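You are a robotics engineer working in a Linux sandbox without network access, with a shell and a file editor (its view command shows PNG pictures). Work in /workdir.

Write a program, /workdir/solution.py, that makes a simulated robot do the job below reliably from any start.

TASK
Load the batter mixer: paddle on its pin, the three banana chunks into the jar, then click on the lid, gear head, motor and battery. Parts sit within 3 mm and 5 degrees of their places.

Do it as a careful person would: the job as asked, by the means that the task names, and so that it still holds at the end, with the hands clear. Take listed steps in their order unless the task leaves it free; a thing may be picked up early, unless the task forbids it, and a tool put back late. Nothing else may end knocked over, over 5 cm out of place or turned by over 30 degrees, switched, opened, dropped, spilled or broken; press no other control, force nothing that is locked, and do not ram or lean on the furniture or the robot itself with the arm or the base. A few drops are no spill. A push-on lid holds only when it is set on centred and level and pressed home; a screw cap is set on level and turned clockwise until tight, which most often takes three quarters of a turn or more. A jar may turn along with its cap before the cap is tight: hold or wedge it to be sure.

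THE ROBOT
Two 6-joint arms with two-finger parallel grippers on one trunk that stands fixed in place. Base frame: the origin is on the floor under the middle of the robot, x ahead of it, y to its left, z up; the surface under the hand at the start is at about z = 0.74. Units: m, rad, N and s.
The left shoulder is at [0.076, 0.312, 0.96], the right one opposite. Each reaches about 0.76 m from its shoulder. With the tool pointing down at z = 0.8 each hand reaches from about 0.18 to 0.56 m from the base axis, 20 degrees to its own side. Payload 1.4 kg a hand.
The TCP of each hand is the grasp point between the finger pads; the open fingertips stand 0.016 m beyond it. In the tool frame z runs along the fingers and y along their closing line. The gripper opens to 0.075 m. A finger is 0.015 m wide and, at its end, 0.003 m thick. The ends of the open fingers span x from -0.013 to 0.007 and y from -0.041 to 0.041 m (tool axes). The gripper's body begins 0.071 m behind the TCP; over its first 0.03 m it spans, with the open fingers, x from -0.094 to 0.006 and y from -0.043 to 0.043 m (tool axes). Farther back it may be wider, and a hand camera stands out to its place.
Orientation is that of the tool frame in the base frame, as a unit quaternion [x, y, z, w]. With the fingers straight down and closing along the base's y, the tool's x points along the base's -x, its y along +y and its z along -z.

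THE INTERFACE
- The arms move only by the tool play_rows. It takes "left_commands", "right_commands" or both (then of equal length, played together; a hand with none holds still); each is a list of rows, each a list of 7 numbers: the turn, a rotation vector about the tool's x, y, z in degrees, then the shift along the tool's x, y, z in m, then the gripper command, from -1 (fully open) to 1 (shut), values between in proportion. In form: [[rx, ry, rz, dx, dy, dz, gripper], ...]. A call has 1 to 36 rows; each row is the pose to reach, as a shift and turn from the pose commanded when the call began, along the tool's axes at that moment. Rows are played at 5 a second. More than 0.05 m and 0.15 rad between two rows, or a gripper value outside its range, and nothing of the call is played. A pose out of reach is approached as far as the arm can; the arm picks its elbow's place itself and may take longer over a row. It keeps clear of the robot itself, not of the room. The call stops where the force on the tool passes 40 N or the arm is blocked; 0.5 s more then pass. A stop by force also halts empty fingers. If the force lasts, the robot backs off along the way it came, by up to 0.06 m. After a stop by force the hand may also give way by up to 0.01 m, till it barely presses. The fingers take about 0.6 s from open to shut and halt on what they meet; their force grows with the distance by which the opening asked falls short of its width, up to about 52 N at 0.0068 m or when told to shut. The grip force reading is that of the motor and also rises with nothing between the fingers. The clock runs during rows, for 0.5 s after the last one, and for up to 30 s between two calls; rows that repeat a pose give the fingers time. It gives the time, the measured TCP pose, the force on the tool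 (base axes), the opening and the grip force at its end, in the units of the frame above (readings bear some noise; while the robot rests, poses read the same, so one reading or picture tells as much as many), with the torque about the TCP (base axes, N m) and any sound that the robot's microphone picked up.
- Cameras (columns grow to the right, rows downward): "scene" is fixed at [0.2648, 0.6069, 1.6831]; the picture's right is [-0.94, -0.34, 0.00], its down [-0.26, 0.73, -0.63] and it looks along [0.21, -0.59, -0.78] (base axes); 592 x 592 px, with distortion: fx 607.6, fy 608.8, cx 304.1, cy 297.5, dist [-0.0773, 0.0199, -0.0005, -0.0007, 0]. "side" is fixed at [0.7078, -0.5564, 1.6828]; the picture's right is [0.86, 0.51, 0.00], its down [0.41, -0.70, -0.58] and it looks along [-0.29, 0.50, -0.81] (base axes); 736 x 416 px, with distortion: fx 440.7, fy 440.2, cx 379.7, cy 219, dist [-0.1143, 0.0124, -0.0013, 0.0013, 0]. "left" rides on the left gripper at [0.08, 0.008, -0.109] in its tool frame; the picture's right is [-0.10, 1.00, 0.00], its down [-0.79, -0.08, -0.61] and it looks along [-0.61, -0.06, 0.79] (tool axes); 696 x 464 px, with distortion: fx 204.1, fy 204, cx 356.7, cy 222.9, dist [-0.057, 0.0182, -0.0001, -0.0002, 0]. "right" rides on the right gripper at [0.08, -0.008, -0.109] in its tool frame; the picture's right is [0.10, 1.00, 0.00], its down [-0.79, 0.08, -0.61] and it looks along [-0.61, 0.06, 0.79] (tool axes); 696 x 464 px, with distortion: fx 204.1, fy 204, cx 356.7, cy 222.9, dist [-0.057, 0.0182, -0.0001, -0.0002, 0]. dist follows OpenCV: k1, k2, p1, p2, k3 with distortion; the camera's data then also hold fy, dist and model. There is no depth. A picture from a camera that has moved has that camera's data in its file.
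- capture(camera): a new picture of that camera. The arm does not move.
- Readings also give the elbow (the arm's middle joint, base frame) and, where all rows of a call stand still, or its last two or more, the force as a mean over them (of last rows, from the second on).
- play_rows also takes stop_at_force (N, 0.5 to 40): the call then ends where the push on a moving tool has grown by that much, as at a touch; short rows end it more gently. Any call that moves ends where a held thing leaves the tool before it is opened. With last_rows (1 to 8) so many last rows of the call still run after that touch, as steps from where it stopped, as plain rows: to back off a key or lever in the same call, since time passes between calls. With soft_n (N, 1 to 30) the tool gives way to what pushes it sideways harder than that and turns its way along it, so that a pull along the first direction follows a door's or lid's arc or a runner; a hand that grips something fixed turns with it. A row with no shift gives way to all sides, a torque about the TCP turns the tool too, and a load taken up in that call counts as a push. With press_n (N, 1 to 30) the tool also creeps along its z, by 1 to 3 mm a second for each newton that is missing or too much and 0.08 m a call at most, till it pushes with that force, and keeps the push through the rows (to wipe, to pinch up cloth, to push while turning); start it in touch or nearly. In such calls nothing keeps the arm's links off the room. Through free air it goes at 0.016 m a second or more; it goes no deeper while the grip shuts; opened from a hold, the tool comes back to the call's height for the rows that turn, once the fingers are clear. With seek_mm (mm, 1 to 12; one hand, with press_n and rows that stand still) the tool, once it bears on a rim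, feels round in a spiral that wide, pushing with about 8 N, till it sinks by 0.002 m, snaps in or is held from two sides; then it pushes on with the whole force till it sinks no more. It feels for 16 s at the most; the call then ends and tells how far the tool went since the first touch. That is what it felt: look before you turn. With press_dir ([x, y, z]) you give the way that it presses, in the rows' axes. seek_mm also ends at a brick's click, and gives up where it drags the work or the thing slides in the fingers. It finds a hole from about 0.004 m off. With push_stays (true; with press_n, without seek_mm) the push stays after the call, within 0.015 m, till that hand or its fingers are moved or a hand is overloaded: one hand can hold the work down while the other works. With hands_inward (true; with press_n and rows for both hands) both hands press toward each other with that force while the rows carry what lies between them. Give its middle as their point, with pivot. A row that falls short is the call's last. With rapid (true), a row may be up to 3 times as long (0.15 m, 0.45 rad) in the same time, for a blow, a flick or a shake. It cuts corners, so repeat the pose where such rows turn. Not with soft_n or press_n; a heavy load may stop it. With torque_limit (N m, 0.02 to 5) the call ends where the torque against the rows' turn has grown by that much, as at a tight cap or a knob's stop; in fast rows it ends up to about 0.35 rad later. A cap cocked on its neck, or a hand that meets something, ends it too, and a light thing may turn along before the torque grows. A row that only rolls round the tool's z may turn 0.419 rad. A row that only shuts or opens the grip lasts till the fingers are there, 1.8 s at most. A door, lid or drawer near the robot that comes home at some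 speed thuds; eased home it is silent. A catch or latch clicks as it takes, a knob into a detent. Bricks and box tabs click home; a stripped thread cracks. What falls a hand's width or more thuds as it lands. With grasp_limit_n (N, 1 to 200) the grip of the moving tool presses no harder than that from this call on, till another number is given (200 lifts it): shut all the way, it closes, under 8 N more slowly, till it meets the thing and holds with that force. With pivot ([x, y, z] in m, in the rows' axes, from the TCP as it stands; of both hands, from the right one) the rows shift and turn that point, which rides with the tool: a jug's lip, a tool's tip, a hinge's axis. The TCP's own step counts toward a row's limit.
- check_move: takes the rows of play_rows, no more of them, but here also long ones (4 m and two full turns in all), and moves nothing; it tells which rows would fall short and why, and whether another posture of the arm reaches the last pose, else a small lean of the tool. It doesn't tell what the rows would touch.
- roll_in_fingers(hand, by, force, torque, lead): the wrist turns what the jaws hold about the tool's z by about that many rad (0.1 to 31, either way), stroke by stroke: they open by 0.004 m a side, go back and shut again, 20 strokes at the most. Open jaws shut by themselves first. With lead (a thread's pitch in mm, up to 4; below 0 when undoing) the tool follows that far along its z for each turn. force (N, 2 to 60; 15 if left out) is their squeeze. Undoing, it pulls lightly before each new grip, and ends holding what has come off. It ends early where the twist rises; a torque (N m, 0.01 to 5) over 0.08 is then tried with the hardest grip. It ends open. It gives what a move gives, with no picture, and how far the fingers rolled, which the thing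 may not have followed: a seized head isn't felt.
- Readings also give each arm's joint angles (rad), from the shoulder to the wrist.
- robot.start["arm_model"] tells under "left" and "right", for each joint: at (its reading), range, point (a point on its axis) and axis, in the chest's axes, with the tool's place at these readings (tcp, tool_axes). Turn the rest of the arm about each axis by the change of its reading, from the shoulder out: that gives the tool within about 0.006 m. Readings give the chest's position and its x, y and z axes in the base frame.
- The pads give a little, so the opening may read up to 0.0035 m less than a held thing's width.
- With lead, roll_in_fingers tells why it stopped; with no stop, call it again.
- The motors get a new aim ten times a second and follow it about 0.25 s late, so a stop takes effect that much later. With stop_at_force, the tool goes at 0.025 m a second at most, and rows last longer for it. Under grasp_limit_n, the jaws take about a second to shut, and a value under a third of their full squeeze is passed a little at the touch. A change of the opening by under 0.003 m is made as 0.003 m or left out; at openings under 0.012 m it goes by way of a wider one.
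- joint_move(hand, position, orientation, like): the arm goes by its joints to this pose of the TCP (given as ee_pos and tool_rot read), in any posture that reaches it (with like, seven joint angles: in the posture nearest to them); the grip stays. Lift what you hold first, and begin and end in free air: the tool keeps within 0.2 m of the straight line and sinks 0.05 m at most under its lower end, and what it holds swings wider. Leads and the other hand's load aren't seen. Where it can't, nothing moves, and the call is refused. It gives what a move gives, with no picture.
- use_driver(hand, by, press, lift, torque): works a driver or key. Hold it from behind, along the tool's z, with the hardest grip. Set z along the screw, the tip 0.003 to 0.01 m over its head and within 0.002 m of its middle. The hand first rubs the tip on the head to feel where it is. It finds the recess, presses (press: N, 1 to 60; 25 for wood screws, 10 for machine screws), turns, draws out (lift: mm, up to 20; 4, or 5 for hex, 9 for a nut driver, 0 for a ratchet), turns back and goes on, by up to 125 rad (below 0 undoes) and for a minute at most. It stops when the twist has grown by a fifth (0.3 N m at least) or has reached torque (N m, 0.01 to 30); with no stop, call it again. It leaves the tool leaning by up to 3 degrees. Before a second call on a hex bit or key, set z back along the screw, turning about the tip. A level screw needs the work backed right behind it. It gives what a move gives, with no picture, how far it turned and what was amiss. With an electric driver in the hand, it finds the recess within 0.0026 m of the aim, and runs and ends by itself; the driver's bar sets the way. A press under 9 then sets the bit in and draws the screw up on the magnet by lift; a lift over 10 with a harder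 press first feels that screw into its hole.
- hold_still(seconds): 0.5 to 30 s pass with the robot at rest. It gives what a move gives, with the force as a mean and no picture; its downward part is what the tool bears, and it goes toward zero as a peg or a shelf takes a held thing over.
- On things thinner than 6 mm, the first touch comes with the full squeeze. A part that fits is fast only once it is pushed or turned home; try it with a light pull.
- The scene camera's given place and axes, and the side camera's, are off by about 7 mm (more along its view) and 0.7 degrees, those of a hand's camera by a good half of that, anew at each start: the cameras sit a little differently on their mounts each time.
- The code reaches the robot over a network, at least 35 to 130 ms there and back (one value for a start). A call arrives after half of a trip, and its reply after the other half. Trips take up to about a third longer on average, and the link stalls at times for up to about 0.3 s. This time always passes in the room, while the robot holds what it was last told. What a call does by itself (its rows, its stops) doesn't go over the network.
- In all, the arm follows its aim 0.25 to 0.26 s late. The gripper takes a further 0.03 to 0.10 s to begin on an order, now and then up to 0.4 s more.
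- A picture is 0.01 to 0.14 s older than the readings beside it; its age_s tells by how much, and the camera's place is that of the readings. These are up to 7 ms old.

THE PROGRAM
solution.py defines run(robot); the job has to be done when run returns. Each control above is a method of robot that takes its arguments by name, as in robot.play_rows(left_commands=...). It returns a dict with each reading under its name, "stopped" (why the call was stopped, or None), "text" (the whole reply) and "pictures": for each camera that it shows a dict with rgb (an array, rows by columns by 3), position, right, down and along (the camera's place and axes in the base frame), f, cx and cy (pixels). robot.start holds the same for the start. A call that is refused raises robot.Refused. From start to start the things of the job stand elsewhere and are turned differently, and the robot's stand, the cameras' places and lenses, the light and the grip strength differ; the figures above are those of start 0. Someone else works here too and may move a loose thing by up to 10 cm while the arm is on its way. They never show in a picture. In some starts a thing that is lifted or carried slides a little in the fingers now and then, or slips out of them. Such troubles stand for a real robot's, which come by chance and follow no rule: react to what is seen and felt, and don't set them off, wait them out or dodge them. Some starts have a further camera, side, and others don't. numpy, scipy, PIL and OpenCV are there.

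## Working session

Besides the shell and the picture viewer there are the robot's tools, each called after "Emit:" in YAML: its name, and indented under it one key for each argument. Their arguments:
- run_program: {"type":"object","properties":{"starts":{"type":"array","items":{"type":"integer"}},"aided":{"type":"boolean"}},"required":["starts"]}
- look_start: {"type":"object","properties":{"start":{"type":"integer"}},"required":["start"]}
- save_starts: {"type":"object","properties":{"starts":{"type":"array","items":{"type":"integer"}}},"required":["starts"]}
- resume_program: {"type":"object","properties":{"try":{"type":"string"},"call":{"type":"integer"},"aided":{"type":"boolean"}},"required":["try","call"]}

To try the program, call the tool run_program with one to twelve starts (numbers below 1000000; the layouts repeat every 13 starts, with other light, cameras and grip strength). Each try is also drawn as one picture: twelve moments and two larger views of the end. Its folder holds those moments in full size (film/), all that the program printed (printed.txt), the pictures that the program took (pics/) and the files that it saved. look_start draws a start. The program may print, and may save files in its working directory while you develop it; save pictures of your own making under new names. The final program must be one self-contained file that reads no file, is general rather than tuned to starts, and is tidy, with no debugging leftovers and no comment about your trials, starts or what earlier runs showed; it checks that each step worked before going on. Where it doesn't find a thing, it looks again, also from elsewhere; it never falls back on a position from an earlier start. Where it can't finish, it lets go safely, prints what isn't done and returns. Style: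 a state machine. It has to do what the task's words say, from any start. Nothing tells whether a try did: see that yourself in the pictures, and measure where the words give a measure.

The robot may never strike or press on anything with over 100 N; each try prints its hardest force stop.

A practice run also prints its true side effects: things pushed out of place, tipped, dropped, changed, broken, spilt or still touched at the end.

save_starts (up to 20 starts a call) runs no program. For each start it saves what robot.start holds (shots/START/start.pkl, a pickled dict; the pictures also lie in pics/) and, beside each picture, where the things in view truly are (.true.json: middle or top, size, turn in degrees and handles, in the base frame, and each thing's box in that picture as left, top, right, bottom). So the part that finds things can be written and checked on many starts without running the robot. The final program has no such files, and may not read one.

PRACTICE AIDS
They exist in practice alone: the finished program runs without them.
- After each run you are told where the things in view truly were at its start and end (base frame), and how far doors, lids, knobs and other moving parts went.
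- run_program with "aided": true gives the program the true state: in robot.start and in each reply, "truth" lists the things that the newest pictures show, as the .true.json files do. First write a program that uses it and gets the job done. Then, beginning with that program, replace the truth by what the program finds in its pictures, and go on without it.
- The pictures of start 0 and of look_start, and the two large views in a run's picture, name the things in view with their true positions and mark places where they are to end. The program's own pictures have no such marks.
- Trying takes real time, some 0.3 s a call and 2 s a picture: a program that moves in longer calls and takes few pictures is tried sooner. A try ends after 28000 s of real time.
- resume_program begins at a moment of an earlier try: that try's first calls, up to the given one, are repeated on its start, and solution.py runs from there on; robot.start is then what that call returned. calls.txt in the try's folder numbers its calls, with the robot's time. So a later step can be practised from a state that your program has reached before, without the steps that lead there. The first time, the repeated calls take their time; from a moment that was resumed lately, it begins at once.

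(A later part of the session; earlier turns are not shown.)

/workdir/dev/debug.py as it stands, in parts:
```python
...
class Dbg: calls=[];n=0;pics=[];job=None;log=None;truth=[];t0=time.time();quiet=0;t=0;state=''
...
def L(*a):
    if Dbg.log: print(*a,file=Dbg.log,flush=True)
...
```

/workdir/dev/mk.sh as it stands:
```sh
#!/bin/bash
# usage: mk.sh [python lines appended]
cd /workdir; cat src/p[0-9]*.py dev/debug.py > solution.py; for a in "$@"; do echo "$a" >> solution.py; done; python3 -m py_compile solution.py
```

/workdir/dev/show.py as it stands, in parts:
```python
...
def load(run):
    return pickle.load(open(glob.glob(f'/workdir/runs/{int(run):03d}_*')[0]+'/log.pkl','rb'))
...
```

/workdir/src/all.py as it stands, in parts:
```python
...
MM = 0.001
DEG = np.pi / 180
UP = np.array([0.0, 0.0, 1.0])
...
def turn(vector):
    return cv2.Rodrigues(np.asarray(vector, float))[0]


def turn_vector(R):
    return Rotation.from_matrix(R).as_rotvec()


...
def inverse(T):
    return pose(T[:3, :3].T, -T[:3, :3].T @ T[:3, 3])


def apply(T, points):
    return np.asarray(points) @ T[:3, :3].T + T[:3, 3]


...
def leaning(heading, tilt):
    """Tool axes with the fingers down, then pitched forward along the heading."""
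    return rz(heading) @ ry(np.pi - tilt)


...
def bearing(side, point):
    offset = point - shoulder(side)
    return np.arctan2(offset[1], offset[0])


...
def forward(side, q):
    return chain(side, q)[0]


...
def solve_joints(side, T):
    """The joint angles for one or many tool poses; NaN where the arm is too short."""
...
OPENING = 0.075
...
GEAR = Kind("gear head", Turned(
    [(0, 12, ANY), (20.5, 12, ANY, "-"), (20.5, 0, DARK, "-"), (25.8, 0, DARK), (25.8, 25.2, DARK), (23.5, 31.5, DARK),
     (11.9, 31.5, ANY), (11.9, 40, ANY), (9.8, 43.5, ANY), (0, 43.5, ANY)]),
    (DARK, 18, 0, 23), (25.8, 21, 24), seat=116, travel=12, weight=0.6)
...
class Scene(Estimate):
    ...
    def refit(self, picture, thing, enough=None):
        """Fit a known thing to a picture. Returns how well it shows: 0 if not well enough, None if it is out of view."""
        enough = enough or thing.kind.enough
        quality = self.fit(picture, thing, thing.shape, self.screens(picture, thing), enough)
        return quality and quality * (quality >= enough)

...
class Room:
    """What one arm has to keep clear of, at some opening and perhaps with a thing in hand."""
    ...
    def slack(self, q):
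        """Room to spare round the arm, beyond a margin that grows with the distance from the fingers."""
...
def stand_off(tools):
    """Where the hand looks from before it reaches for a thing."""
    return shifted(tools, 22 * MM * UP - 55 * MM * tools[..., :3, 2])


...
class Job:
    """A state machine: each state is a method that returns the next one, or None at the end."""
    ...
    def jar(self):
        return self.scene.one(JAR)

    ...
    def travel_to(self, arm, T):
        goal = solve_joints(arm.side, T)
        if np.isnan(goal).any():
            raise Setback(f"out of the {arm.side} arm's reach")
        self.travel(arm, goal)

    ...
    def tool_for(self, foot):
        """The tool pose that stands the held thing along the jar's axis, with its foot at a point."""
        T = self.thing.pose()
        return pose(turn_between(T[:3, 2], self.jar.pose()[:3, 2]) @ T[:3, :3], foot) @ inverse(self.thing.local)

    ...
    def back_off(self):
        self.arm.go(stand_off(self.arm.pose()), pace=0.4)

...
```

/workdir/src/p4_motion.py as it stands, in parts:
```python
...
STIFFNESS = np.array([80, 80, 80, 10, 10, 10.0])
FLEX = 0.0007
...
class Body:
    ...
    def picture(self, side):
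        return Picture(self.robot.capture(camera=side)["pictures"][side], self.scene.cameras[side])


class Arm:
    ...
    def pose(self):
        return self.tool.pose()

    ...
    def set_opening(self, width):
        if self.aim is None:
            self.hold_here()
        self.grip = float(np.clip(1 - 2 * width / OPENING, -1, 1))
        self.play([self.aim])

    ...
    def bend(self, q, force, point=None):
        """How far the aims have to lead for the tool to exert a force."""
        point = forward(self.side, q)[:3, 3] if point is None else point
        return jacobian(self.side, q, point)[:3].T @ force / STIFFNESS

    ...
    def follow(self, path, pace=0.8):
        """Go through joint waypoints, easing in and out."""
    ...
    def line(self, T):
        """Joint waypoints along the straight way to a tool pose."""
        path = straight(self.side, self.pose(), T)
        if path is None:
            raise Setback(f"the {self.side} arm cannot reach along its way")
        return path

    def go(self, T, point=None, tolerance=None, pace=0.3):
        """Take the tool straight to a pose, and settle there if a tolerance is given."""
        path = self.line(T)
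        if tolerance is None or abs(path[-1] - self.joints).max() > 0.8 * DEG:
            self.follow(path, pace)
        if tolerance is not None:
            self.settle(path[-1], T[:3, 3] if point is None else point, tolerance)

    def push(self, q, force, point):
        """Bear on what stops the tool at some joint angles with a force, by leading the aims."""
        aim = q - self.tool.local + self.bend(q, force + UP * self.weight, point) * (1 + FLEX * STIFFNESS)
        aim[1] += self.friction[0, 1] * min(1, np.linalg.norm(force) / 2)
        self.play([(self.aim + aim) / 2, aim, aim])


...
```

```bash
cd /workdir; grep -v "paddle" runs/024_start1/log.txt | cut -c1-200
```

```text
== carry lid #224 t=0 real=0
== align lid #225 t=271 real=11
  pic0 #226 right TRUE d[ 3. -2.] foot134 tilt0 jar[0.54, 0.006, 0.804]
     hold q0.81 slid 0.1mm 0.1deg w38.9 off [ 2.91 -0.22 45.52] tilt 0.3
     jar ok 0.39 e[-0.1  5.8  0.9] tl0/0 
     settle 3 calls [-0.6 -0.6 -1.6] lag [-0.  -0.4 -0.1  1.2 -0.3 -1. ]
     settle 3 calls [ 0.   0.4 -1.5] lag [-0.1 -0.4 -0.1  1.1 -0.5 -0.8]
  pic1 #237 right TRUE d[0. 2.] foot115 tilt0 jar[0.54, 0.006, 0.804]
     hold q0.77 slid 0.0mm 0.0deg w38.9 off [ 1.01  0.18 25.58] tilt 0.4
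     jar ok 0.54 e[-0.3  5.4  0.9] tl0/0 
  pic2 #238 left TRUE d[0. 2.] foot115 tilt0 jar[0.54, 0.006, 0.804]
     jar ok 0.53 e[-0.3  5.5  0.9] tl0/0 
     lid ok 0.84  off [-0.32  1.63 22.36] tilt 0.8
     settle 4 calls [-0.  -0.1 -0.5] lag [-0.  -0.4  0.1 -0.7  0.4 -0.3]
  pic3 #244 right TRUE d[0. 2.] foot114 tilt0 jar[0.54, 0.006, 0.804]
     hold q0.76 slid 0.0mm 0.1deg w38.9 off [ 0.54  0.41 21.47] tilt 0.7
     jar ok 0.52 e[-0.   5.   0.9] tl0/0 
  pic4 #245 left TRUE d[0. 2.] foot114 tilt0 jar[0.54, 0.006, 0.804]
     jar ok 0.54 e[-0.4  5.3  0.9] tl0/0 
     lid ok 0.86  off [ 0.05  0.98 21.27] tilt 0.7
     settle 5 calls [ 0.2 -0.1  0.3] lag [-0.1 -0.3  0.1 -1.2  0.1 -0.2]
  pic5 #252 right TRUE d[1. 1.] foot113 tilt1 jar[0.54, 0.006, 0.804]
     hold q0.77 slid 0.0mm 0.1deg w38.9 off [ 0.28  0.34 20.74] tilt 0.8
     jar ok 0.53 e[-0.2  5.5  0.9] tl0/0 
  pic6 #253 left TRUE d[1. 1.] foot113 tilt1 jar[0.54, 0.006, 0.804]
     jar ok 0.55 e[-0.3  4.9  0.9] tl0/0 
     lid ok 0.85  off [ 0.57 -0.06 21.14] tilt 0.7
== insert lid #253 t=299 real=55
   #254 r n2 F[-8.1 -6.2 -1.7] w38.9 g59.2 off [-0.28 -0.61 11.62] tilt 1.7 
   #255 r n13 F[3.5 1.2 3.6] w38.9 g60.5 off [3.4  3.45 6.69] tilt 0.7 
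  pic7 #256 right TRUE d[3. 2.] foot98 tilt1 jar[0.541, 0.007, 0.805]
     hold q0.78 slid 0.0mm 0.1deg w38.9 off [3.37 3.42 6.69] tilt 0.6
     jar ok 0.54 e[-1.8  4.2 -0.1] tl0/1 
  pic8 #257 left TRUE d[3. 2.] foot98 tilt1 jar[0.541, 0.007, 0.805]
     jar ok 0.47 e[-2.   4.5 -0.1] tl0/1 
     lid ok 0.83  off [4.21 2.31 6.26] tilt 0.7
   #258 r n3 F[-3.8 -2.5  5.1] w38.9 g59.8 off [4.22 2.11 4.77] tilt 0.6 
   #259 r n3 F[-1.6 -1.7  9.5] w38.9 g60.8 off [3.28 1.56 3.51] tilt 0.4 
   #260 r n3 F[-3.9 -2.5 12.9] w38.9 g59.5 off [-0.32  0.1   0.11] tilt 0.6 
   #261 r n3 F[-0.8 -1.  17.7] w38.9 g60.0 off [-1.57 -1.23 -1.32] tilt 0.7 
   #262 r n3 F[-3.4 -3.7 21.1] w38.9 g59.9 off [-3.32 -1.41 -3.44] tilt 1.1 
   #263 r n3 F[-1.6 -1.5 22.7] w38.9 g60.1 off [ -5.83  -3.54 -11.18] tilt 2.1 
   #264 r n3 F[-4.5 -2.8 25.3] w38.9 g60.2 off [ -5.84  -4.61 -12.12] tilt 2.2 
   #265 r n3 F[-2.3 -1.4 29.5] w38.9 g59.7 off [ -6.24  -5.25 -12.98] tilt 2.4 
   #266 r n5 F[-4.7 -3.2 21.7] w38.9 g59.3 off [-2.03 -1.91 -3.03] tilt 1.0 
   #267 r n5 F[-5.6 -3.7  9.8] w38.9 g59.7 off [ 1.54 -0.35  1.25] tilt 0.1 
   #268 r n3 F[-5.  -2.8  4.1] w38.9 g59.9 off [2.56 0.35 2.68] tilt 0.3 
  pic9 #269 right TRUE d[2. 1.] foot93 tilt4 jar[0.541, 0.007, 0.804]
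     hold q0.77 slid 0.6mm 3.1deg w38.9 off [3.63 1.03 3.03] tilt 3.4
     jar ok 0.61 e[-1.7  4.6  0.9] tl0/0 
  pic10 #270 left TRUE d[2. 1.] foot93 tilt4 jar[0.541, 0.007, 0.804]
     jar ok 0.57 e[-1.2  5.1  0.9] tl0/0 
     lid ok 0.80  off [3.15 1.09 4.38] tilt 3.8
== release lid #270 t=318 real=105
   #271 r n1 F[-2.  -1.4  1.8] w60.0 g0.1 off [3.15 1.09 4.38] tilt 3.8 
   #272 r n8 F[6.3 3.7 0. ] w60.0 g0.1 off [3.15 1.09 4.38] tilt 3.8 
  pic11 #273 left TRUE d[0. 0.] foot94 tilt0 jar[0.541, 0.007, 0.804]
     jar ok 0.40 e[-1.2  4.6  0.9] tl0/0 
     lid ok 0.80  off [-0.01  0.11  1.4 ] tilt 0.5
  pic12 #274 right TRUE d[0. 0.] foot94 tilt0 jar[0.541, 0.007, 0.804]
     jar ok 0.47 e[1.8 7.3 0.9] tl0/0 
     lid FAIL 0.28  off [-0.03  0.12  1.43] tilt 0.5
   #275 l n12 F[ 5.9 -1.7  0.9] w74.9 g0.0  
   #276 r n13 F[ 4.1 -0.2  1.6] w60.0 g0.1  
== choose gear head #276 t=329 real=116
== approach gear head #276 t=329 real=116
     pick right c0.1 th55 sk0 h21 staged=False q[-15.2  35.8 132.9 -44.6  93.9   2.7]
  pic13 #279 right 
     find gear head 0.82 e[ 7.5  6.3 -0.3] tl1/0
     pick right c0.1 th50 sk-0 h21 staged=False q[-15.3  34.4 128.2 -33.1  93.4   3.2]
== grasp gear head #279 t=335 real=122
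     settle 1 calls [-0.  -0.2 -0.1] lag [-0.3 -0.6  0.1  1.7 -0.9 -0.3]
  pic14 #282 right 
     gear head ok 0.85 e[ 7.1  6.4 -0.3] tl1/0 
  pic15 #285 right 
     hold q0.81 slid 0.2mm 0.4deg w50.2 
== carry gear head #285 t=343 real=133
== align gear head #286 t=352 real=146
  pic16 #287 right TRUE d[ 2. -1.] foot151 tilt2 jar[0.541, 0.007, 0.804]
     hold q0.78 slid 0.3mm 0.7deg w50.2 off [-0.85 -1.42 40.41] tilt 1.3
     jar ok 0.71 e[ 2.1  8.2 13.5] tl0/0 
     settle 9 calls [ 0.3 -0.1  1.2] lag [-0.2 -0.9  0.3 -1.2 -0.1 -0.3]
     settle 1 calls [-0.4 -0.1 -0.5] lag [-0.1 -0.9  0.3  0.5  0.6 -0.3]
  pic17 #302 right TRUE d[-1.  4.] foot136 tilt1 jar[0.541, 0.007, 0.804]
     hold q0.75 slid 0.1mm 0.2deg w50.2 off [ 1.14  0.62 19.5 ] tilt 0.4
     jar ok 0.67 e[ 2.6  8.1 13.5] tl0/0 
  pic18 #303 left TRUE d[-1.  4.] foot136 tilt1 jar[0.541, 0.007, 0.804]
     jar ok 0.65 e[ 2.5  7.9 13.5] tl0/0 
     gear head ok 0.79  off [-1.04  3.64 19.52] tilt 0.5
     settle 9 calls [-0.4  0.1  0.9] lag [-0.2 -0.9  0.3 -1.  -0.6 -0.4]
  pic19 #314 right TRUE d[1. 0.] foot132 tilt1 jar[0.541, 0.007, 0.804]
     hold q0.77 slid 0.0mm 0.1deg w50.2 off [ 0.89  0.07 15.15] tilt 0.2
     jar ok 0.68 e[ 2.5  8.  13.5] tl0/0 
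  pic20 #315 left TRUE d[1. 0.] foot132 tilt1 jar[0.541, 0.007, 0.804]
     jar ok 0.66 e[ 2.6  7.8 13.5] tl0/0 
     gear head ok 0.80  off [ 0.78 -0.22 14.9 ] tilt 0.3
== insert gear head #315 t=381 real=196
   #316 r n2 F[-4.7 -1.9 -0.5] w50.2 g60.0 off [-0.15 -0.64  9.08] tilt 0.9 
   #317 r n9 F[0.3 0.2 2.2] w50.2 g60.6 off [0.38 0.43 0.05] tilt 0.1 
  pic21 #318 right TRUE d[1. 0.] foot117 tilt0 jar[0.541, 0.007, 0.804]
     hold q0.70 slid 0.1mm 0.3deg w50.2 off [0.48 0.52 0.09] tilt 0.2
     jar ok 0.64 e[ 2.4  8.3 13.5] tl0/0 
  pic22 #319 left TRUE d[1. 0.] foot117 tilt0 jar[0.541, 0.007, 0.804]
     jar ok 0.67 e[ 3.   7.9 13.5] tl0/0 
     gear head ok 0.90  off [ 0.89 -0.09  0.77] tilt 0.3
   #320 r n3 F[0.4 0.3 4. ] w50.2 g59.9 off [-0.6  -0.07 -3.06] tilt 0.4 
   #321 r n3 F[-2.  -0.4  6.8] w50.2 g60.0 off [-1.34 -0.09 -4.36] tilt 0.6 
   #322 r n3 F[-2.9 -1.8  9.2] w50.2 g59.7 off [-1.93 -0.36 -5.71] tilt 0.8 
   #323 r n3 F[-1.9 -0.6 15.5] w50.2 g60.0 off [-2.8  -2.47 -8.01] tilt 1.3 
   #324 r n3 F[-5.3 -3.3 19.2] w50.2 g59.9 off [ -4.22  -1.96 -10.72] tilt 1.8 heard: snap, snap
   #325 r n3 F[-4.9 -3.8 11.8] w50.2 g60.0 off [-1.97 -1.73 -8.34] tilt 1.3 
   #326 r n3 F[-2.7 -1.1  6.1] w50.2 g59.7 off [-0.05 -0.74 -5.35] tilt 0.6 
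   #327 r n3 F[0.5 1.7 3.9] w50.2 g59.7 off [ 0.28 -0.12 -4.28] tilt 0.4 
  pic23 #328 right TRUE d[1. 0.] foot112 tilt1 jar[0.541, 0.007, 0.804]
     hold q0.75 slid 0.1mm 0.4deg w50.2 off [ 0.34 -0.08 -4.23] tilt 0.2
     jar ok 0.59 e[ 3.5  8.3 13.5] tl0/0 
  pic24 #329 left TRUE d[1. 0.] foot112 tilt1 jar[0.541, 0.007, 0.804]
     jar ok 0.61 e[ 3.3  8.1 13.5] tl0/0 
     gear head ok 0.85  off [-0.02  0.22 -3.52] tilt 0.1
== release gear head #329 t=396 real=245
   #330 r n1 F[0.7 1.8 1.1] w71.3 g0.1 off [-0.02  0.22 -3.52] tilt 0.1 
   #331 r n8 F[ 6.1  3.  -0.1] w71.3 g0.0 off [-0.02  0.22 -3.52] tilt 0.1 
  pic25 #332 left TRUE d[1. 0.] foot112 tilt1 jar[0.541, 0.007, 0.804]
     jar ok 0.62 e[ 3.3  8.  13.5] tl0/0 
     gear head ok 0.76  off [ 0.61 -0.34 -3.79] tilt 0.6
  pic26 #333 right TRUE d[1. 0.] foot112 tilt1 jar[0.541, 0.007, 0.804]
     jar ok 0.62 e[ 3.5  8.1 13.5] tl0/0 
     gear head ok 0.65  off [ 0.01  0.21 -3.56] tilt 0.1
   #334 l n11 F[ 1.1 -1.4 -2.5] w74.9 g0.0  
   #335 r n13 F[4.9 0.8 1.1] w71.3 g0.0  
== choose motor #335 t=406 real=255
```

```bash
cd /workdir; cat > dev/x2.py <<'E'
def insert(self):
    arm,seat=self.arm,self.seat()
    home=arm.line(self.tool_for(seat[:3,3]-UP*2*MM));arm.follow(home,0.08)
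    for force in (4,9,14,19,24,27,29,30.5,32,33.5,35,36.5,38):
        q=arm.tool.joints
        try: arm.push(home[-1],-force*UP,seat[:3,3])
        finally:
            aim=home[-1]-arm.tool.local+arm.bend(home[-1],-force*UP,seat[:3,3])*(1+FLEX*STIFFNESS);aim[1]+=arm.friction[0,1]
            D=inverse(forward(arm.side,q))@forward(arm.side,aim)
            L(force,(aim-q)/DEG,np.linalg.norm(D[:3,3])*1000,np.linalg.norm(turn_vector(D[:3,:3]))/DEG)
Job.insert=insert
VERBOSE=('',)
E
dev/mk.sh "RESUME='/workdir/runs/024_start1/state315_insert.pkl'" "$(cat dev/x2.py)"
```

```text
(no output)
```

Emit:
resume_program:
  try: "024_start1"
  call: 315

```text
start 1: the program ran to its end; ended at 392 s after 7 calls; force stops 0; side effects: mixer gear is still touched; picture: runs/025_start1/film.png
truly, at the start (base frame, m): mixer jar middle [0.54, 0.006, 0.804], turned 0.0 degrees; mixing paddle middle [0.492, 0.187, 0.8], turned -16.0 degrees; banana chunk middle [0.494, 0.343, 0.772], turned -91.0 degrees; banana chunk middle [0.488, 0.285, 0.772], turned -41.0 degrees; banana chunk middle [0.543, 0.309, 0.772], turned 9.0 degrees; splash lid middle [0.46, -0.296, 0.771], turned -91.0 degrees; gear head middle [0.49, -0.434, 0.776], turned 25.0 degrees; motor unit middle [0.592, -0.184, 0.777], turned 142.0 degrees; battery pack middle [0.591, -0.367, 0.772], turned 159.0 degrees; banana saucer middle [0.509, 0.312, 0.76], turned -91.0 degrees
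truly, at the end (base frame, m): mixer jar middle [0.541, 0.007, 0.804], turned -1.0 degrees; mixing paddle middle [0.54, 0.007, 0.827], turned -33.0 degrees; banana chunk middle [0.553, -0.023, 0.798], turned -104.0 degrees; banana chunk middle [0.534, 0.034, 0.794], turned -34.0 degrees; banana chunk middle [0.524, -0.011, 0.794], turned -117.0 degrees; splash lid middle [0.541, 0.007, 0.864], turned -60.0 degrees; gear head middle [0.548, 0.011, 0.903], turned 84.0 degrees; motor unit middle [0.589, -0.186, 0.778], turned -130.0 degrees; battery pack middle [0.591, -0.367, 0.772], turned 159.0 degrees; mixer board middle [0.519, -0.013, 0.762], turned -91.0 degrees; mixer leaflet middle [0.769, 0.032, 0.873], turned -90.0 degrees; banana saucer middle [0.509, 0.312, 0.76], turned -91.0 degrees
Setback: the right arm stopped in row 3 (right hand): the arm was blocked; the commanded pose is now the measured one
Not done: gear head, motor, battery
left to do 3 calls 322 real 42
```

```bash
cd /workdir; grep -v "paddle" runs/025_start1/log.txt | cut -c1-200
```

```text
   #316 r n10 F[-1.4 -1.1  4.7] w50.2 g59.5 off [ 5.27  4.34 10.54] tilt 1.8 
   #317 r n3 F[-5.7 -3.1  6.8] w50.2 g59.6 off [5.2  3.42 9.61] tilt 1.6 
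4 [-0.1  2.4  2.1  4.   0.1 -0.1] 54.375449071206226 8.478170073167743
   #318 r n3 F[-0.5 -0.8 11.8] w50.2 g60.1 off [4.34 3.39 7.13] tilt 1.3 
9 [-0.   4.4  3.6  8.4  0.4  0. ] 100.85560896222219 16.459801710541637
   #319 r n3 F[-4.4 -2.2 18.5] w50.2 g59.8 off [2.94 2.26 4.41] tilt 0.8 
14 [-0.1  6.3  5.  13.   0.7  0. ] 144.41047678833135 24.341710616828966
   #320 r n3 F[-3.3 -2.1 21.3] w50.2 g59.6 off [-0.29  1.6  -2.09] tilt 0.2 heard: snap
19 [-0.1  8.3  6.4 17.2  1.   0. ] 185.40954999516583 31.921951010075855
   #321 r n3 F[-3.5 -1.9 25. ] w50.2 g59.8 off [-0.63 -0.9  -7.41] tilt 0.9 
24 [-0.2 10.   7.6 21.4  1.2  0. ] 220.96468023833643 39.1251887411899
   #322 r n3 F[2.4 1.9 4.4] w50.4 g59.9 off [3.22 3.11 4.18] tilt 1.0 stops so far: 1 | stopped in row 3 (right hand): the arm was blocked; the commanded pose is now the measured one
27 [-0.  10.8  8.6 23.9  1.3  0. ] 240.63684002463916 43.284022953542554
== recover gear head #322 t=392 real=42
== give_up gear head #322 t=392 real=42
```

```bash
cd /workdir; ls runs/024_start1/*.pkl; cat > dev/x3.py <<'E'
GEAR.seat=112*MM
def choose(self):
    arm=self.arm;side=arm.side;top=apply(self.jar.pose(),UP*(112+22)*MM)
    for th,psi in ((30,0),(70,0),(70,55),(50,45)):
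        b=bearing(side,top)
        T=pose(leaning(b+psi*DEG,th*DEG),top);q=solve_joints(side,T)
        L('posture',th,psi,q/DEG,Room(self.scene,side,OPENING,close=[self.jar]).slack(q))
        if np.isnan(q).any(): continue
        arm.set_opening(OPENING);self.travel_to(arm,stand_off(T));arm.go(T,tolerance=1.5*MM)
        self.scene.refit(self.body.picture(side),self.jar);top=apply(self.jar.pose(),UP*(112+22)*MM);T=pose(T[:3,:3],top);arm.go(T,tolerance=1*MM)
        arm.set_opening(0);q0=arm.joints
        try:
            for force in (4,9,13,16,*np.arange(18,37,1.0)):
                q=arm.tool.joints
                aim=q0-arm.tool.local+arm.bend(q0,-force*UP,top)*(1+FLEX*STIFFNESS);aim[1]+=arm.friction[0,1]
                D=inverse(forward(side,q))@forward(side,aim)
                L(force,(aim-q)/DEG,round(np.linalg.norm(D[:3,3])*1000),round(np.linalg.norm(turn_vector(D[:3,:3]))/DEG,1),Dbg.last[side+'_force'])
                arm.push(q0,-force*UP,top)
            for force in (25,15,6,0.1): arm.push(q0,-force*UP,top)
        except Setback as e: L('blocked');arm.push(q0,-0.1*UP,top)
        arm.set_opening(OPENING);self.back_off()
Job.choose=choose
VERBOSE=('',)
E
dev/mk.sh "RESUME='/workdir/runs/024_start1/state335_choose.pkl'" "$(cat dev/x3.py)"
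```

```text
runs/024_start1/calls.pkl
runs/024_start1/pics.pkl
runs/024_start1/state224_carry.pkl
runs/024_start1/state253_insert.pkl
runs/024_start1/state276_choose.pkl
runs/024_start1/state285_carry.pkl
runs/024_start1/state315_insert.pkl
runs/024_start1/state335_choose.pkl
```

Emit:
resume_program:
  try: "024_start1"
  call: 335

```text
start 1: the program ran to its end; ended at 458 s after 41 calls; force stops 0; side effects: mixer gear is still touched; picture: runs/026_start1/film.png
truly, at the start (base frame, m): mixer jar middle [0.54, 0.006, 0.804], turned 0.0 degrees; mixing paddle middle [0.492, 0.187, 0.8], turned -16.0 degrees; banana chunk middle [0.494, 0.343, 0.772], turned -91.0 degrees; banana chunk middle [0.488, 0.285, 0.772], turned -41.0 degrees; banana chunk middle [0.543, 0.309, 0.772], turned 9.0 degrees; splash lid middle [0.46, -0.296, 0.771], turned -91.0 degrees; gear head middle [0.49, -0.434, 0.776], turned 25.0 degrees; motor unit middle [0.592, -0.184, 0.777], turned 142.0 degrees; battery pack middle [0.591, -0.367, 0.772], turned 159.0 degrees; banana saucer middle [0.509, 0.312, 0.76], turned -91.0 degrees
truly, at the end (base frame, m): mixer jar middle [0.541, 0.007, 0.804], turned -1.0 degrees; mixing paddle middle [0.541, 0.007, 0.827], turned -33.0 degrees; banana chunk middle [0.553, -0.022, 0.798], turned -104.0 degrees; banana chunk middle [0.535, 0.035, 0.794], turned -34.0 degrees; banana chunk middle [0.525, -0.011, 0.794], turned -118.0 degrees; splash lid middle [0.542, 0.007, 0.865], turned -60.0 degrees; gear head middle [0.542, 0.008, 0.889], turned 84.0 degrees; motor unit middle [0.589, -0.186, 0.778], turned -130.0 degrees; battery pack middle [0.592, -0.367, 0.772], turned 159.0 degrees; mixer board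 middle [0.519, -0.013, 0.762], turned -91.0 degrees; mixer leaflet middle [0.769, 0.032, 0.873], turned -90.0 degrees; banana saucer middle [0.509, 0.312, 0.76], turned -91.0 degrees
t):
  File "solution.py", line 1934, in run
    try: job.run()
         ~~~~~~~^^
  File "solution.py", line 1470, in run
    state = state()
  File "solution.py", line 1957, in choose
    except Setback as e: L('blocked');arm.push(q0,-0.1*UP,top)
                                      ~~~~~~~~^^^^^^^^^^^^^^^^
  File "solution.py", line 1115, in push
    self.play([(self.aim + aim) / 2, aim, aim])
                ~~~~~~~~~^~~~~
TypeError: unsupported operand type(s) for +: 'NoneType' and 'float'

left to do 2 calls 376 real 98
```

```bash
cd /workdir; grep -B3 -A1 -E "blocked|^36|posture|Error" runs/026_start1/log.txt | cut -c1-200
```

```text
posture 30 0 [33.  58.2 41.1 50.7 90.  -0. ] 0.010095310225641377
   #336 r n1 F[4.6 1.4 0.3] w74.9 g0.1  
--
   #374 r n3 F[-0.2  0.1 35.9] w50.4 g59.8  
35.0 [-0.1 13.1  9.7 14.2  0.8  0.1] 204 36.9 [-0.2, 0.1, 35.9]
   #375 r n3 F[-7.6 -4.3 33.4] w50.4 g59.6  
36.0 [-0.2 13.4 10.  14.6  0.7  0.1] 209 38.0 [-7.6, -4.3, 33.4]
   #376 r n3 F[1.9 1.3 7.2] w50.4 g60.2  stops so far: 1 | stopped in row 3 (right hand): the arm was blocked; the commanded pose is now the measured one
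blocked
Traceback (most recent call last):
--
    ~~~~~~~~~^^^^^^^^^^^^^^^^^^^^^^^^^^^^^^^^^^
  File "solution.py", line 1016, in play
    raise Setback(f"the {self.side} arm {stopped}")
<run_path>.Setback: the right arm stopped in row 3 (right hand): the arm was blocked; the commanded pose is now the measured one

--
  File "solution.py", line 1470, in run
    state = state()
  File "solution.py", line 1957, in choose
    except Setback as e: L('blocked');arm.push(q0,-0.1*UP,top)
                                      ~~~~~~~~^^^^^^^^^^^^^^^^
  File "solution.py", line 1115, in push
    self.play([(self.aim + aim) / 2, aim, aim])
                ~~~~~~~~~^~~~~
TypeError: unsupported operand type(s) for +: 'NoneType' and 'float'
```

```bash
cd /workdir/dev; cat > a5.py <<'E'
from lib import *
for run,s,lo in (('013_start1','left',120),('025_start1','right',320),('026_start1','right',372),('021_start1','right',321),('024_start1','right',264)):
  C=pickle.load(open(f'/workdir/runs/{run}/calls.pkl','rb'));prev=None
  for c in C:
    if lo<=c['n']<lo+5 and s+'_commands' in c['k']:
        b=c['before'][s];T0=forward(s,b)
        row=c['k'][s+'_commands'][-1]
        T=T0@pose(turn(np.array(row[:3])*DEG),row[3:6]);aim=solve_joints(s,T);q=(prev if c['r']['stopped'] else c)['q'][s];M=forward(s,q)
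        print(run,c['n'],c['r']['time']-prev['r']['time'],'d',(T[:3,3]-M[:3,3])*1000,round(np.linalg.norm(T[:3,3]-M[:3,3])*1000),'rot',round(np.linalg.norm(turn_vector(T[:3,:3]@M[:3,:3].T))/DEG,1),'lag',(aim-q)/DEG,'aim',aim/DEG,T[:3,3],'STOP' if c['r']['stopped'] else '')
    prev=c
E
OMP_NUM_THREADS=1 python3 a5.py
```

```text
013_start1 120 1.2999999999999972 d [ -95.     60.58 -114.3 ] 160 rot 27.1 lag [-0.14  8.69  4.71 13.71  0.09 -0.21] aim [31.62 52.41 88.81 24.7  89.48  0.76] [0.44 0.06 0.72] 
013_start1 121 1.2000000000000028 d [-126.99   81.22 -129.24] 199 rot 34.6 lag [-0.21 10.39  6.22 17.98  0.14 -0.22] aim [31.61 54.87 90.43 28.97 89.46  0.76] [0.4  0.09 0.7 ] 
013_start1 122 1.7000000000000028 d [-162.1   102.88 -146.21] 241 rot 43.0 lag [-0.22 12.85  7.85 22.26  0.12 -0.22] aim [31.59 57.33 92.05 33.25 89.44  0.76] [0.37 0.11 0.68] STOP
025_start1 320 1.1999999999999886 d [ -98.14  -63.81 -128.2 ] 174 rot 30.0 lag [-0.21  7.67  5.98 16.32  0.87  0.01] aim [30.75 45.85 92.78 21.95 84.7  -7.21] [ 0.45 -0.06  0.76] 
025_start1 321 1.3000000000000114 d [-129.62  -81.28 -145.8 ] 211 rot 37.4 lag [-0.04  9.29  7.48 20.62  1.1   0.01] aim [30.75 47.95 94.27 26.51 84.99 -7.22] [ 0.41 -0.08  0.74] 
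025_start1 322 1.6999999999999886 d [-149.13  -93.48 -156.97] 236 rot 42.3 lag [-0.04 10.55  8.37 23.36  1.27  0.01] aim [30.75 49.22 95.16 29.25 85.16 -7.22] [ 0.39 -0.09  0.72] STOP
026_start1 372 1.3000000000000114 d [-108.44  -70.4  -136.57] 188 rot 33.6 lag [-0.07 11.79  9.05 12.76  0.7   0.13] aim [31.84 71.54 49.23 67.07 89.11 -3.08] [ 0.43 -0.07  0.74] 
026_start1 373 1.1999999999999886 d [-112.48  -72.96 -139.55] 194 rot 34.7 lag [-0.1  12.26  9.18 13.3   0.61  0.12] aim [31.84 71.96 49.49 67.54 89.12 -3.09] [ 0.43 -0.07  0.73] 
026_start1 374 1.1999999999999886 d [-116.38  -75.45 -142.31] 199 rot 35.8 lag [-0.07 12.66  9.44 13.69  0.73  0.12] aim [31.84 72.38 49.74 68.01 89.14 -3.09] [ 0.42 -0.08  0.73] 
026_start1 375 1.1999999999999886 d [-120.19  -78.6  -144.7 ] 204 rot 36.9 lag [-0.16 12.98  9.77 14.12  0.63  0.12] aim [31.84 72.8  49.99 68.48 89.16 -3.09] [ 0.42 -0.08  0.73] 
026_start1 376 1.6999999999999886 d [-124.34  -81.24 -147.51] 209 rot 38.0 lag [-0.16 13.4  10.03 14.59  0.65  0.12] aim [31.84 73.22 50.24 68.95 89.18 -3.1 ] [ 0.41 -0.08  0.73] STOP
021_start1 321 1.1999999999999886 d [-120.12  -78.26 -131.66] 195 rot 34.2 lag [-0.18  9.55  7.08 17.53 -0.67 -0.17] aim [33.1  52.72 86.79 33.36 93.01  1.55] [ 0.42 -0.08  0.73] 
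021_start1 322 1.1999999999999886 d [-137.52  -89.13 -141.01] 216 rot 38.5 lag [-0.17 10.73  7.92 19.79 -0.77 -0.17] aim [33.1  53.97 87.64 35.72 92.91  1.54] [ 0.4  -0.09  0.72] 
021_start1 323 1.6000000000000227 d [ -78.84  -52.21 -106.47] 142 rot 23.6 lag [-0.19  6.68  5.77 11.12 -0.52 -0.34] aim [33.09 49.47 84.57 27.24 93.28  1.55] [ 0.46 -0.05  0.76] 
021_start1 324 1.8000000000000114 d [-24.79 -16.53 -43.66] 53 rot 8.0 lag [-0.04  2.16  2.77  3.02 -0.13 -0.45] aim [33.08 44.79 81.38 18.43 93.66  1.56] [ 0.52 -0.01  0.83] 
021_start1 325 1.1999999999999886 d [-3.87 -3.18 -7.57] 9 rot 0.9 lag [-0.01 -0.04  1.44 -0.58  0.02 -0.45] aim [33.07 42.48 80.03 14.69 93.83  1.56] [0.54 0.   0.87] 
024_start1 264 1.1999999999999886 d [-122.35  -77.1  -133.86] 197 rot 34.7 lag [ 0.03  9.62  7.03 18.03 -0.33  0.22] aim [32.8  52.38 87.   33.15 91.58  0.04] [ 0.42 -0.08  0.73] 
024_start1 265 1.3000000000000114 d [-139.8   -87.8  -143.33] 219 rot 39.0 lag [ 0.05 10.83  7.84 20.32 -0.39  0.33] aim [32.8  53.64 87.86 35.52 91.52  0.04] [ 0.4  -0.09  0.72] 
024_start1 266 1.6000000000000227 d [ -80.78  -51.08 -108.63] 145 rot 24.2 lag [ 0.02  6.92  5.37 11.97 -0.18  0.16] aim [32.79 49.13 84.78 26.98 91.73  0.05] [ 0.46 -0.05  0.76] 
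024_start1 267 1.599999999999966 d [-26.07 -15.87 -45.33] 55 rot 8.5 lag [0.08 2.41 2.36 3.73 0.03 0.05] aim [32.78 44.46 81.59 18.13 91.94  0.05] [ 0.52 -0.01  0.83] 
024_start1 268 1.1999999999999886 d [ -5.52  -3.08 -10.41] 12 rot 1.5 lag [0.04 0.32 1.07 0.16 0.02 0.05] aim [32.77 42.31 80.24 14.36 92.03  0.05] [0.54 0.   0.87] 
```

```bash
cd /workdir; sed -i 's/((30,0),(70,0),(70,55),(50,45))/((70,0),(70,55),(50,45))/; s/L(.blocked.);arm.push/L("blocked");arm.hold_here();arm.push/' dev/x3.py; dev/mk.sh "RESUME='/workdir/runs/024_start1/state335_choose.pkl'" "$(cat dev/x3.py)"
```

```text
(no output)
```

Emit:
resume_program:
  try: "024_start1"
  call: 335

```text
start 1: the program ran to its end; ended at 540 s after 104 calls; force stops 0; side effects: none; picture: runs/027_start1/film.png
truly, at the start (base frame, m): mixer jar middle [0.54, 0.006, 0.804], turned 0.0 degrees; mixing paddle middle [0.492, 0.187, 0.8], turned -16.0 degrees; banana chunk middle [0.494, 0.343, 0.772], turned -91.0 degrees; banana chunk middle [0.488, 0.285, 0.772], turned -41.0 degrees; banana chunk middle [0.543, 0.309, 0.772], turned 9.0 degrees; splash lid middle [0.46, -0.296, 0.771], turned -91.0 degrees; gear head middle [0.49, -0.434, 0.776], turned 25.0 degrees; motor unit middle [0.592, -0.184, 0.777], turned 142.0 degrees; battery pack middle [0.591, -0.367, 0.772], turned 159.0 degrees; banana saucer middle [0.509, 0.312, 0.76], turned -91.0 degrees
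truly, at the end (base frame, m): mixer jar middle [0.542, 0.007, 0.804], turned -1.0 degrees; mixing paddle middle [0.541, 0.007, 0.827], turned -33.0 degrees; banana chunk middle [0.553, -0.023, 0.798], turned -104.0 degrees; banana chunk middle [0.535, 0.034, 0.794], turned -34.0 degrees; banana chunk middle [0.525, -0.011, 0.794], turned -118.0 degrees; splash lid middle [0.542, 0.007, 0.865], turned -60.0 degrees; gear head middle [0.542, 0.007, 0.889], turned 84.0 degrees; motor unit middle [0.589, -0.186, 0.778], turned -130.0 degrees; battery pack middle [0.592, -0.367, 0.772], turned 159.0 degrees; mixer board middle [0.519, -0.013, 0.762], turned -91.0 degrees; banana saucer middle [0.509, 0.312, 0.76], turned -91.0 degrees; mixer leaflet middle [0.769, 0.032, 0.873], turned -90.0 degrees
left to do 2 calls 439 real 310
```

```bash
cd /workdir; grep -v "^   #" runs/027_start1/log.txt | grep -B2 -A0 -E "blocked|^36|posture|Error" | cut -c1-200
```

```text
posture 70 0 [ 33.   35.7 108.1 -33.8  90.   -0. ] 0.010212059047659764
--
22.0 [-0.2  8.4  6.4 25.5  0.   0.2] 228 40.3 [-6.1, -4.4, 21.9]
23.0 [-0.1  8.7  6.7 26.6  0.2  0.2] 238 42.1 [-5.7, -4.0, 24.6]
blocked
posture 70 55 [ 19.9  50.   75.    9.3  29.3 -40.4] 0.010212059047659764
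--
29.0 [ 0.1 11.3  6.9 17.7 13.9 -0. ] 209 38.4 [0.8, -0.6, 27.5]
30.0 [ 0.1 11.7  7.1 18.3 14.4 -0. ] 216 39.8 [1.8, 0.1, 28.2]
blocked
posture 50 45 [ 25.2  49.6  63.8  30.9  52.4 -40.3] 0.01016840133829846
--
32.0 [ 0.  13.   8.  18.2 11.5 -0.5] 224 40.4 [-3.5, -1.0, 30.1]
33.0 [ 0.  13.4  8.2 18.7 11.9 -0.5] 230 41.7 [-4.4, -0.8, 31.2]
blocked
```

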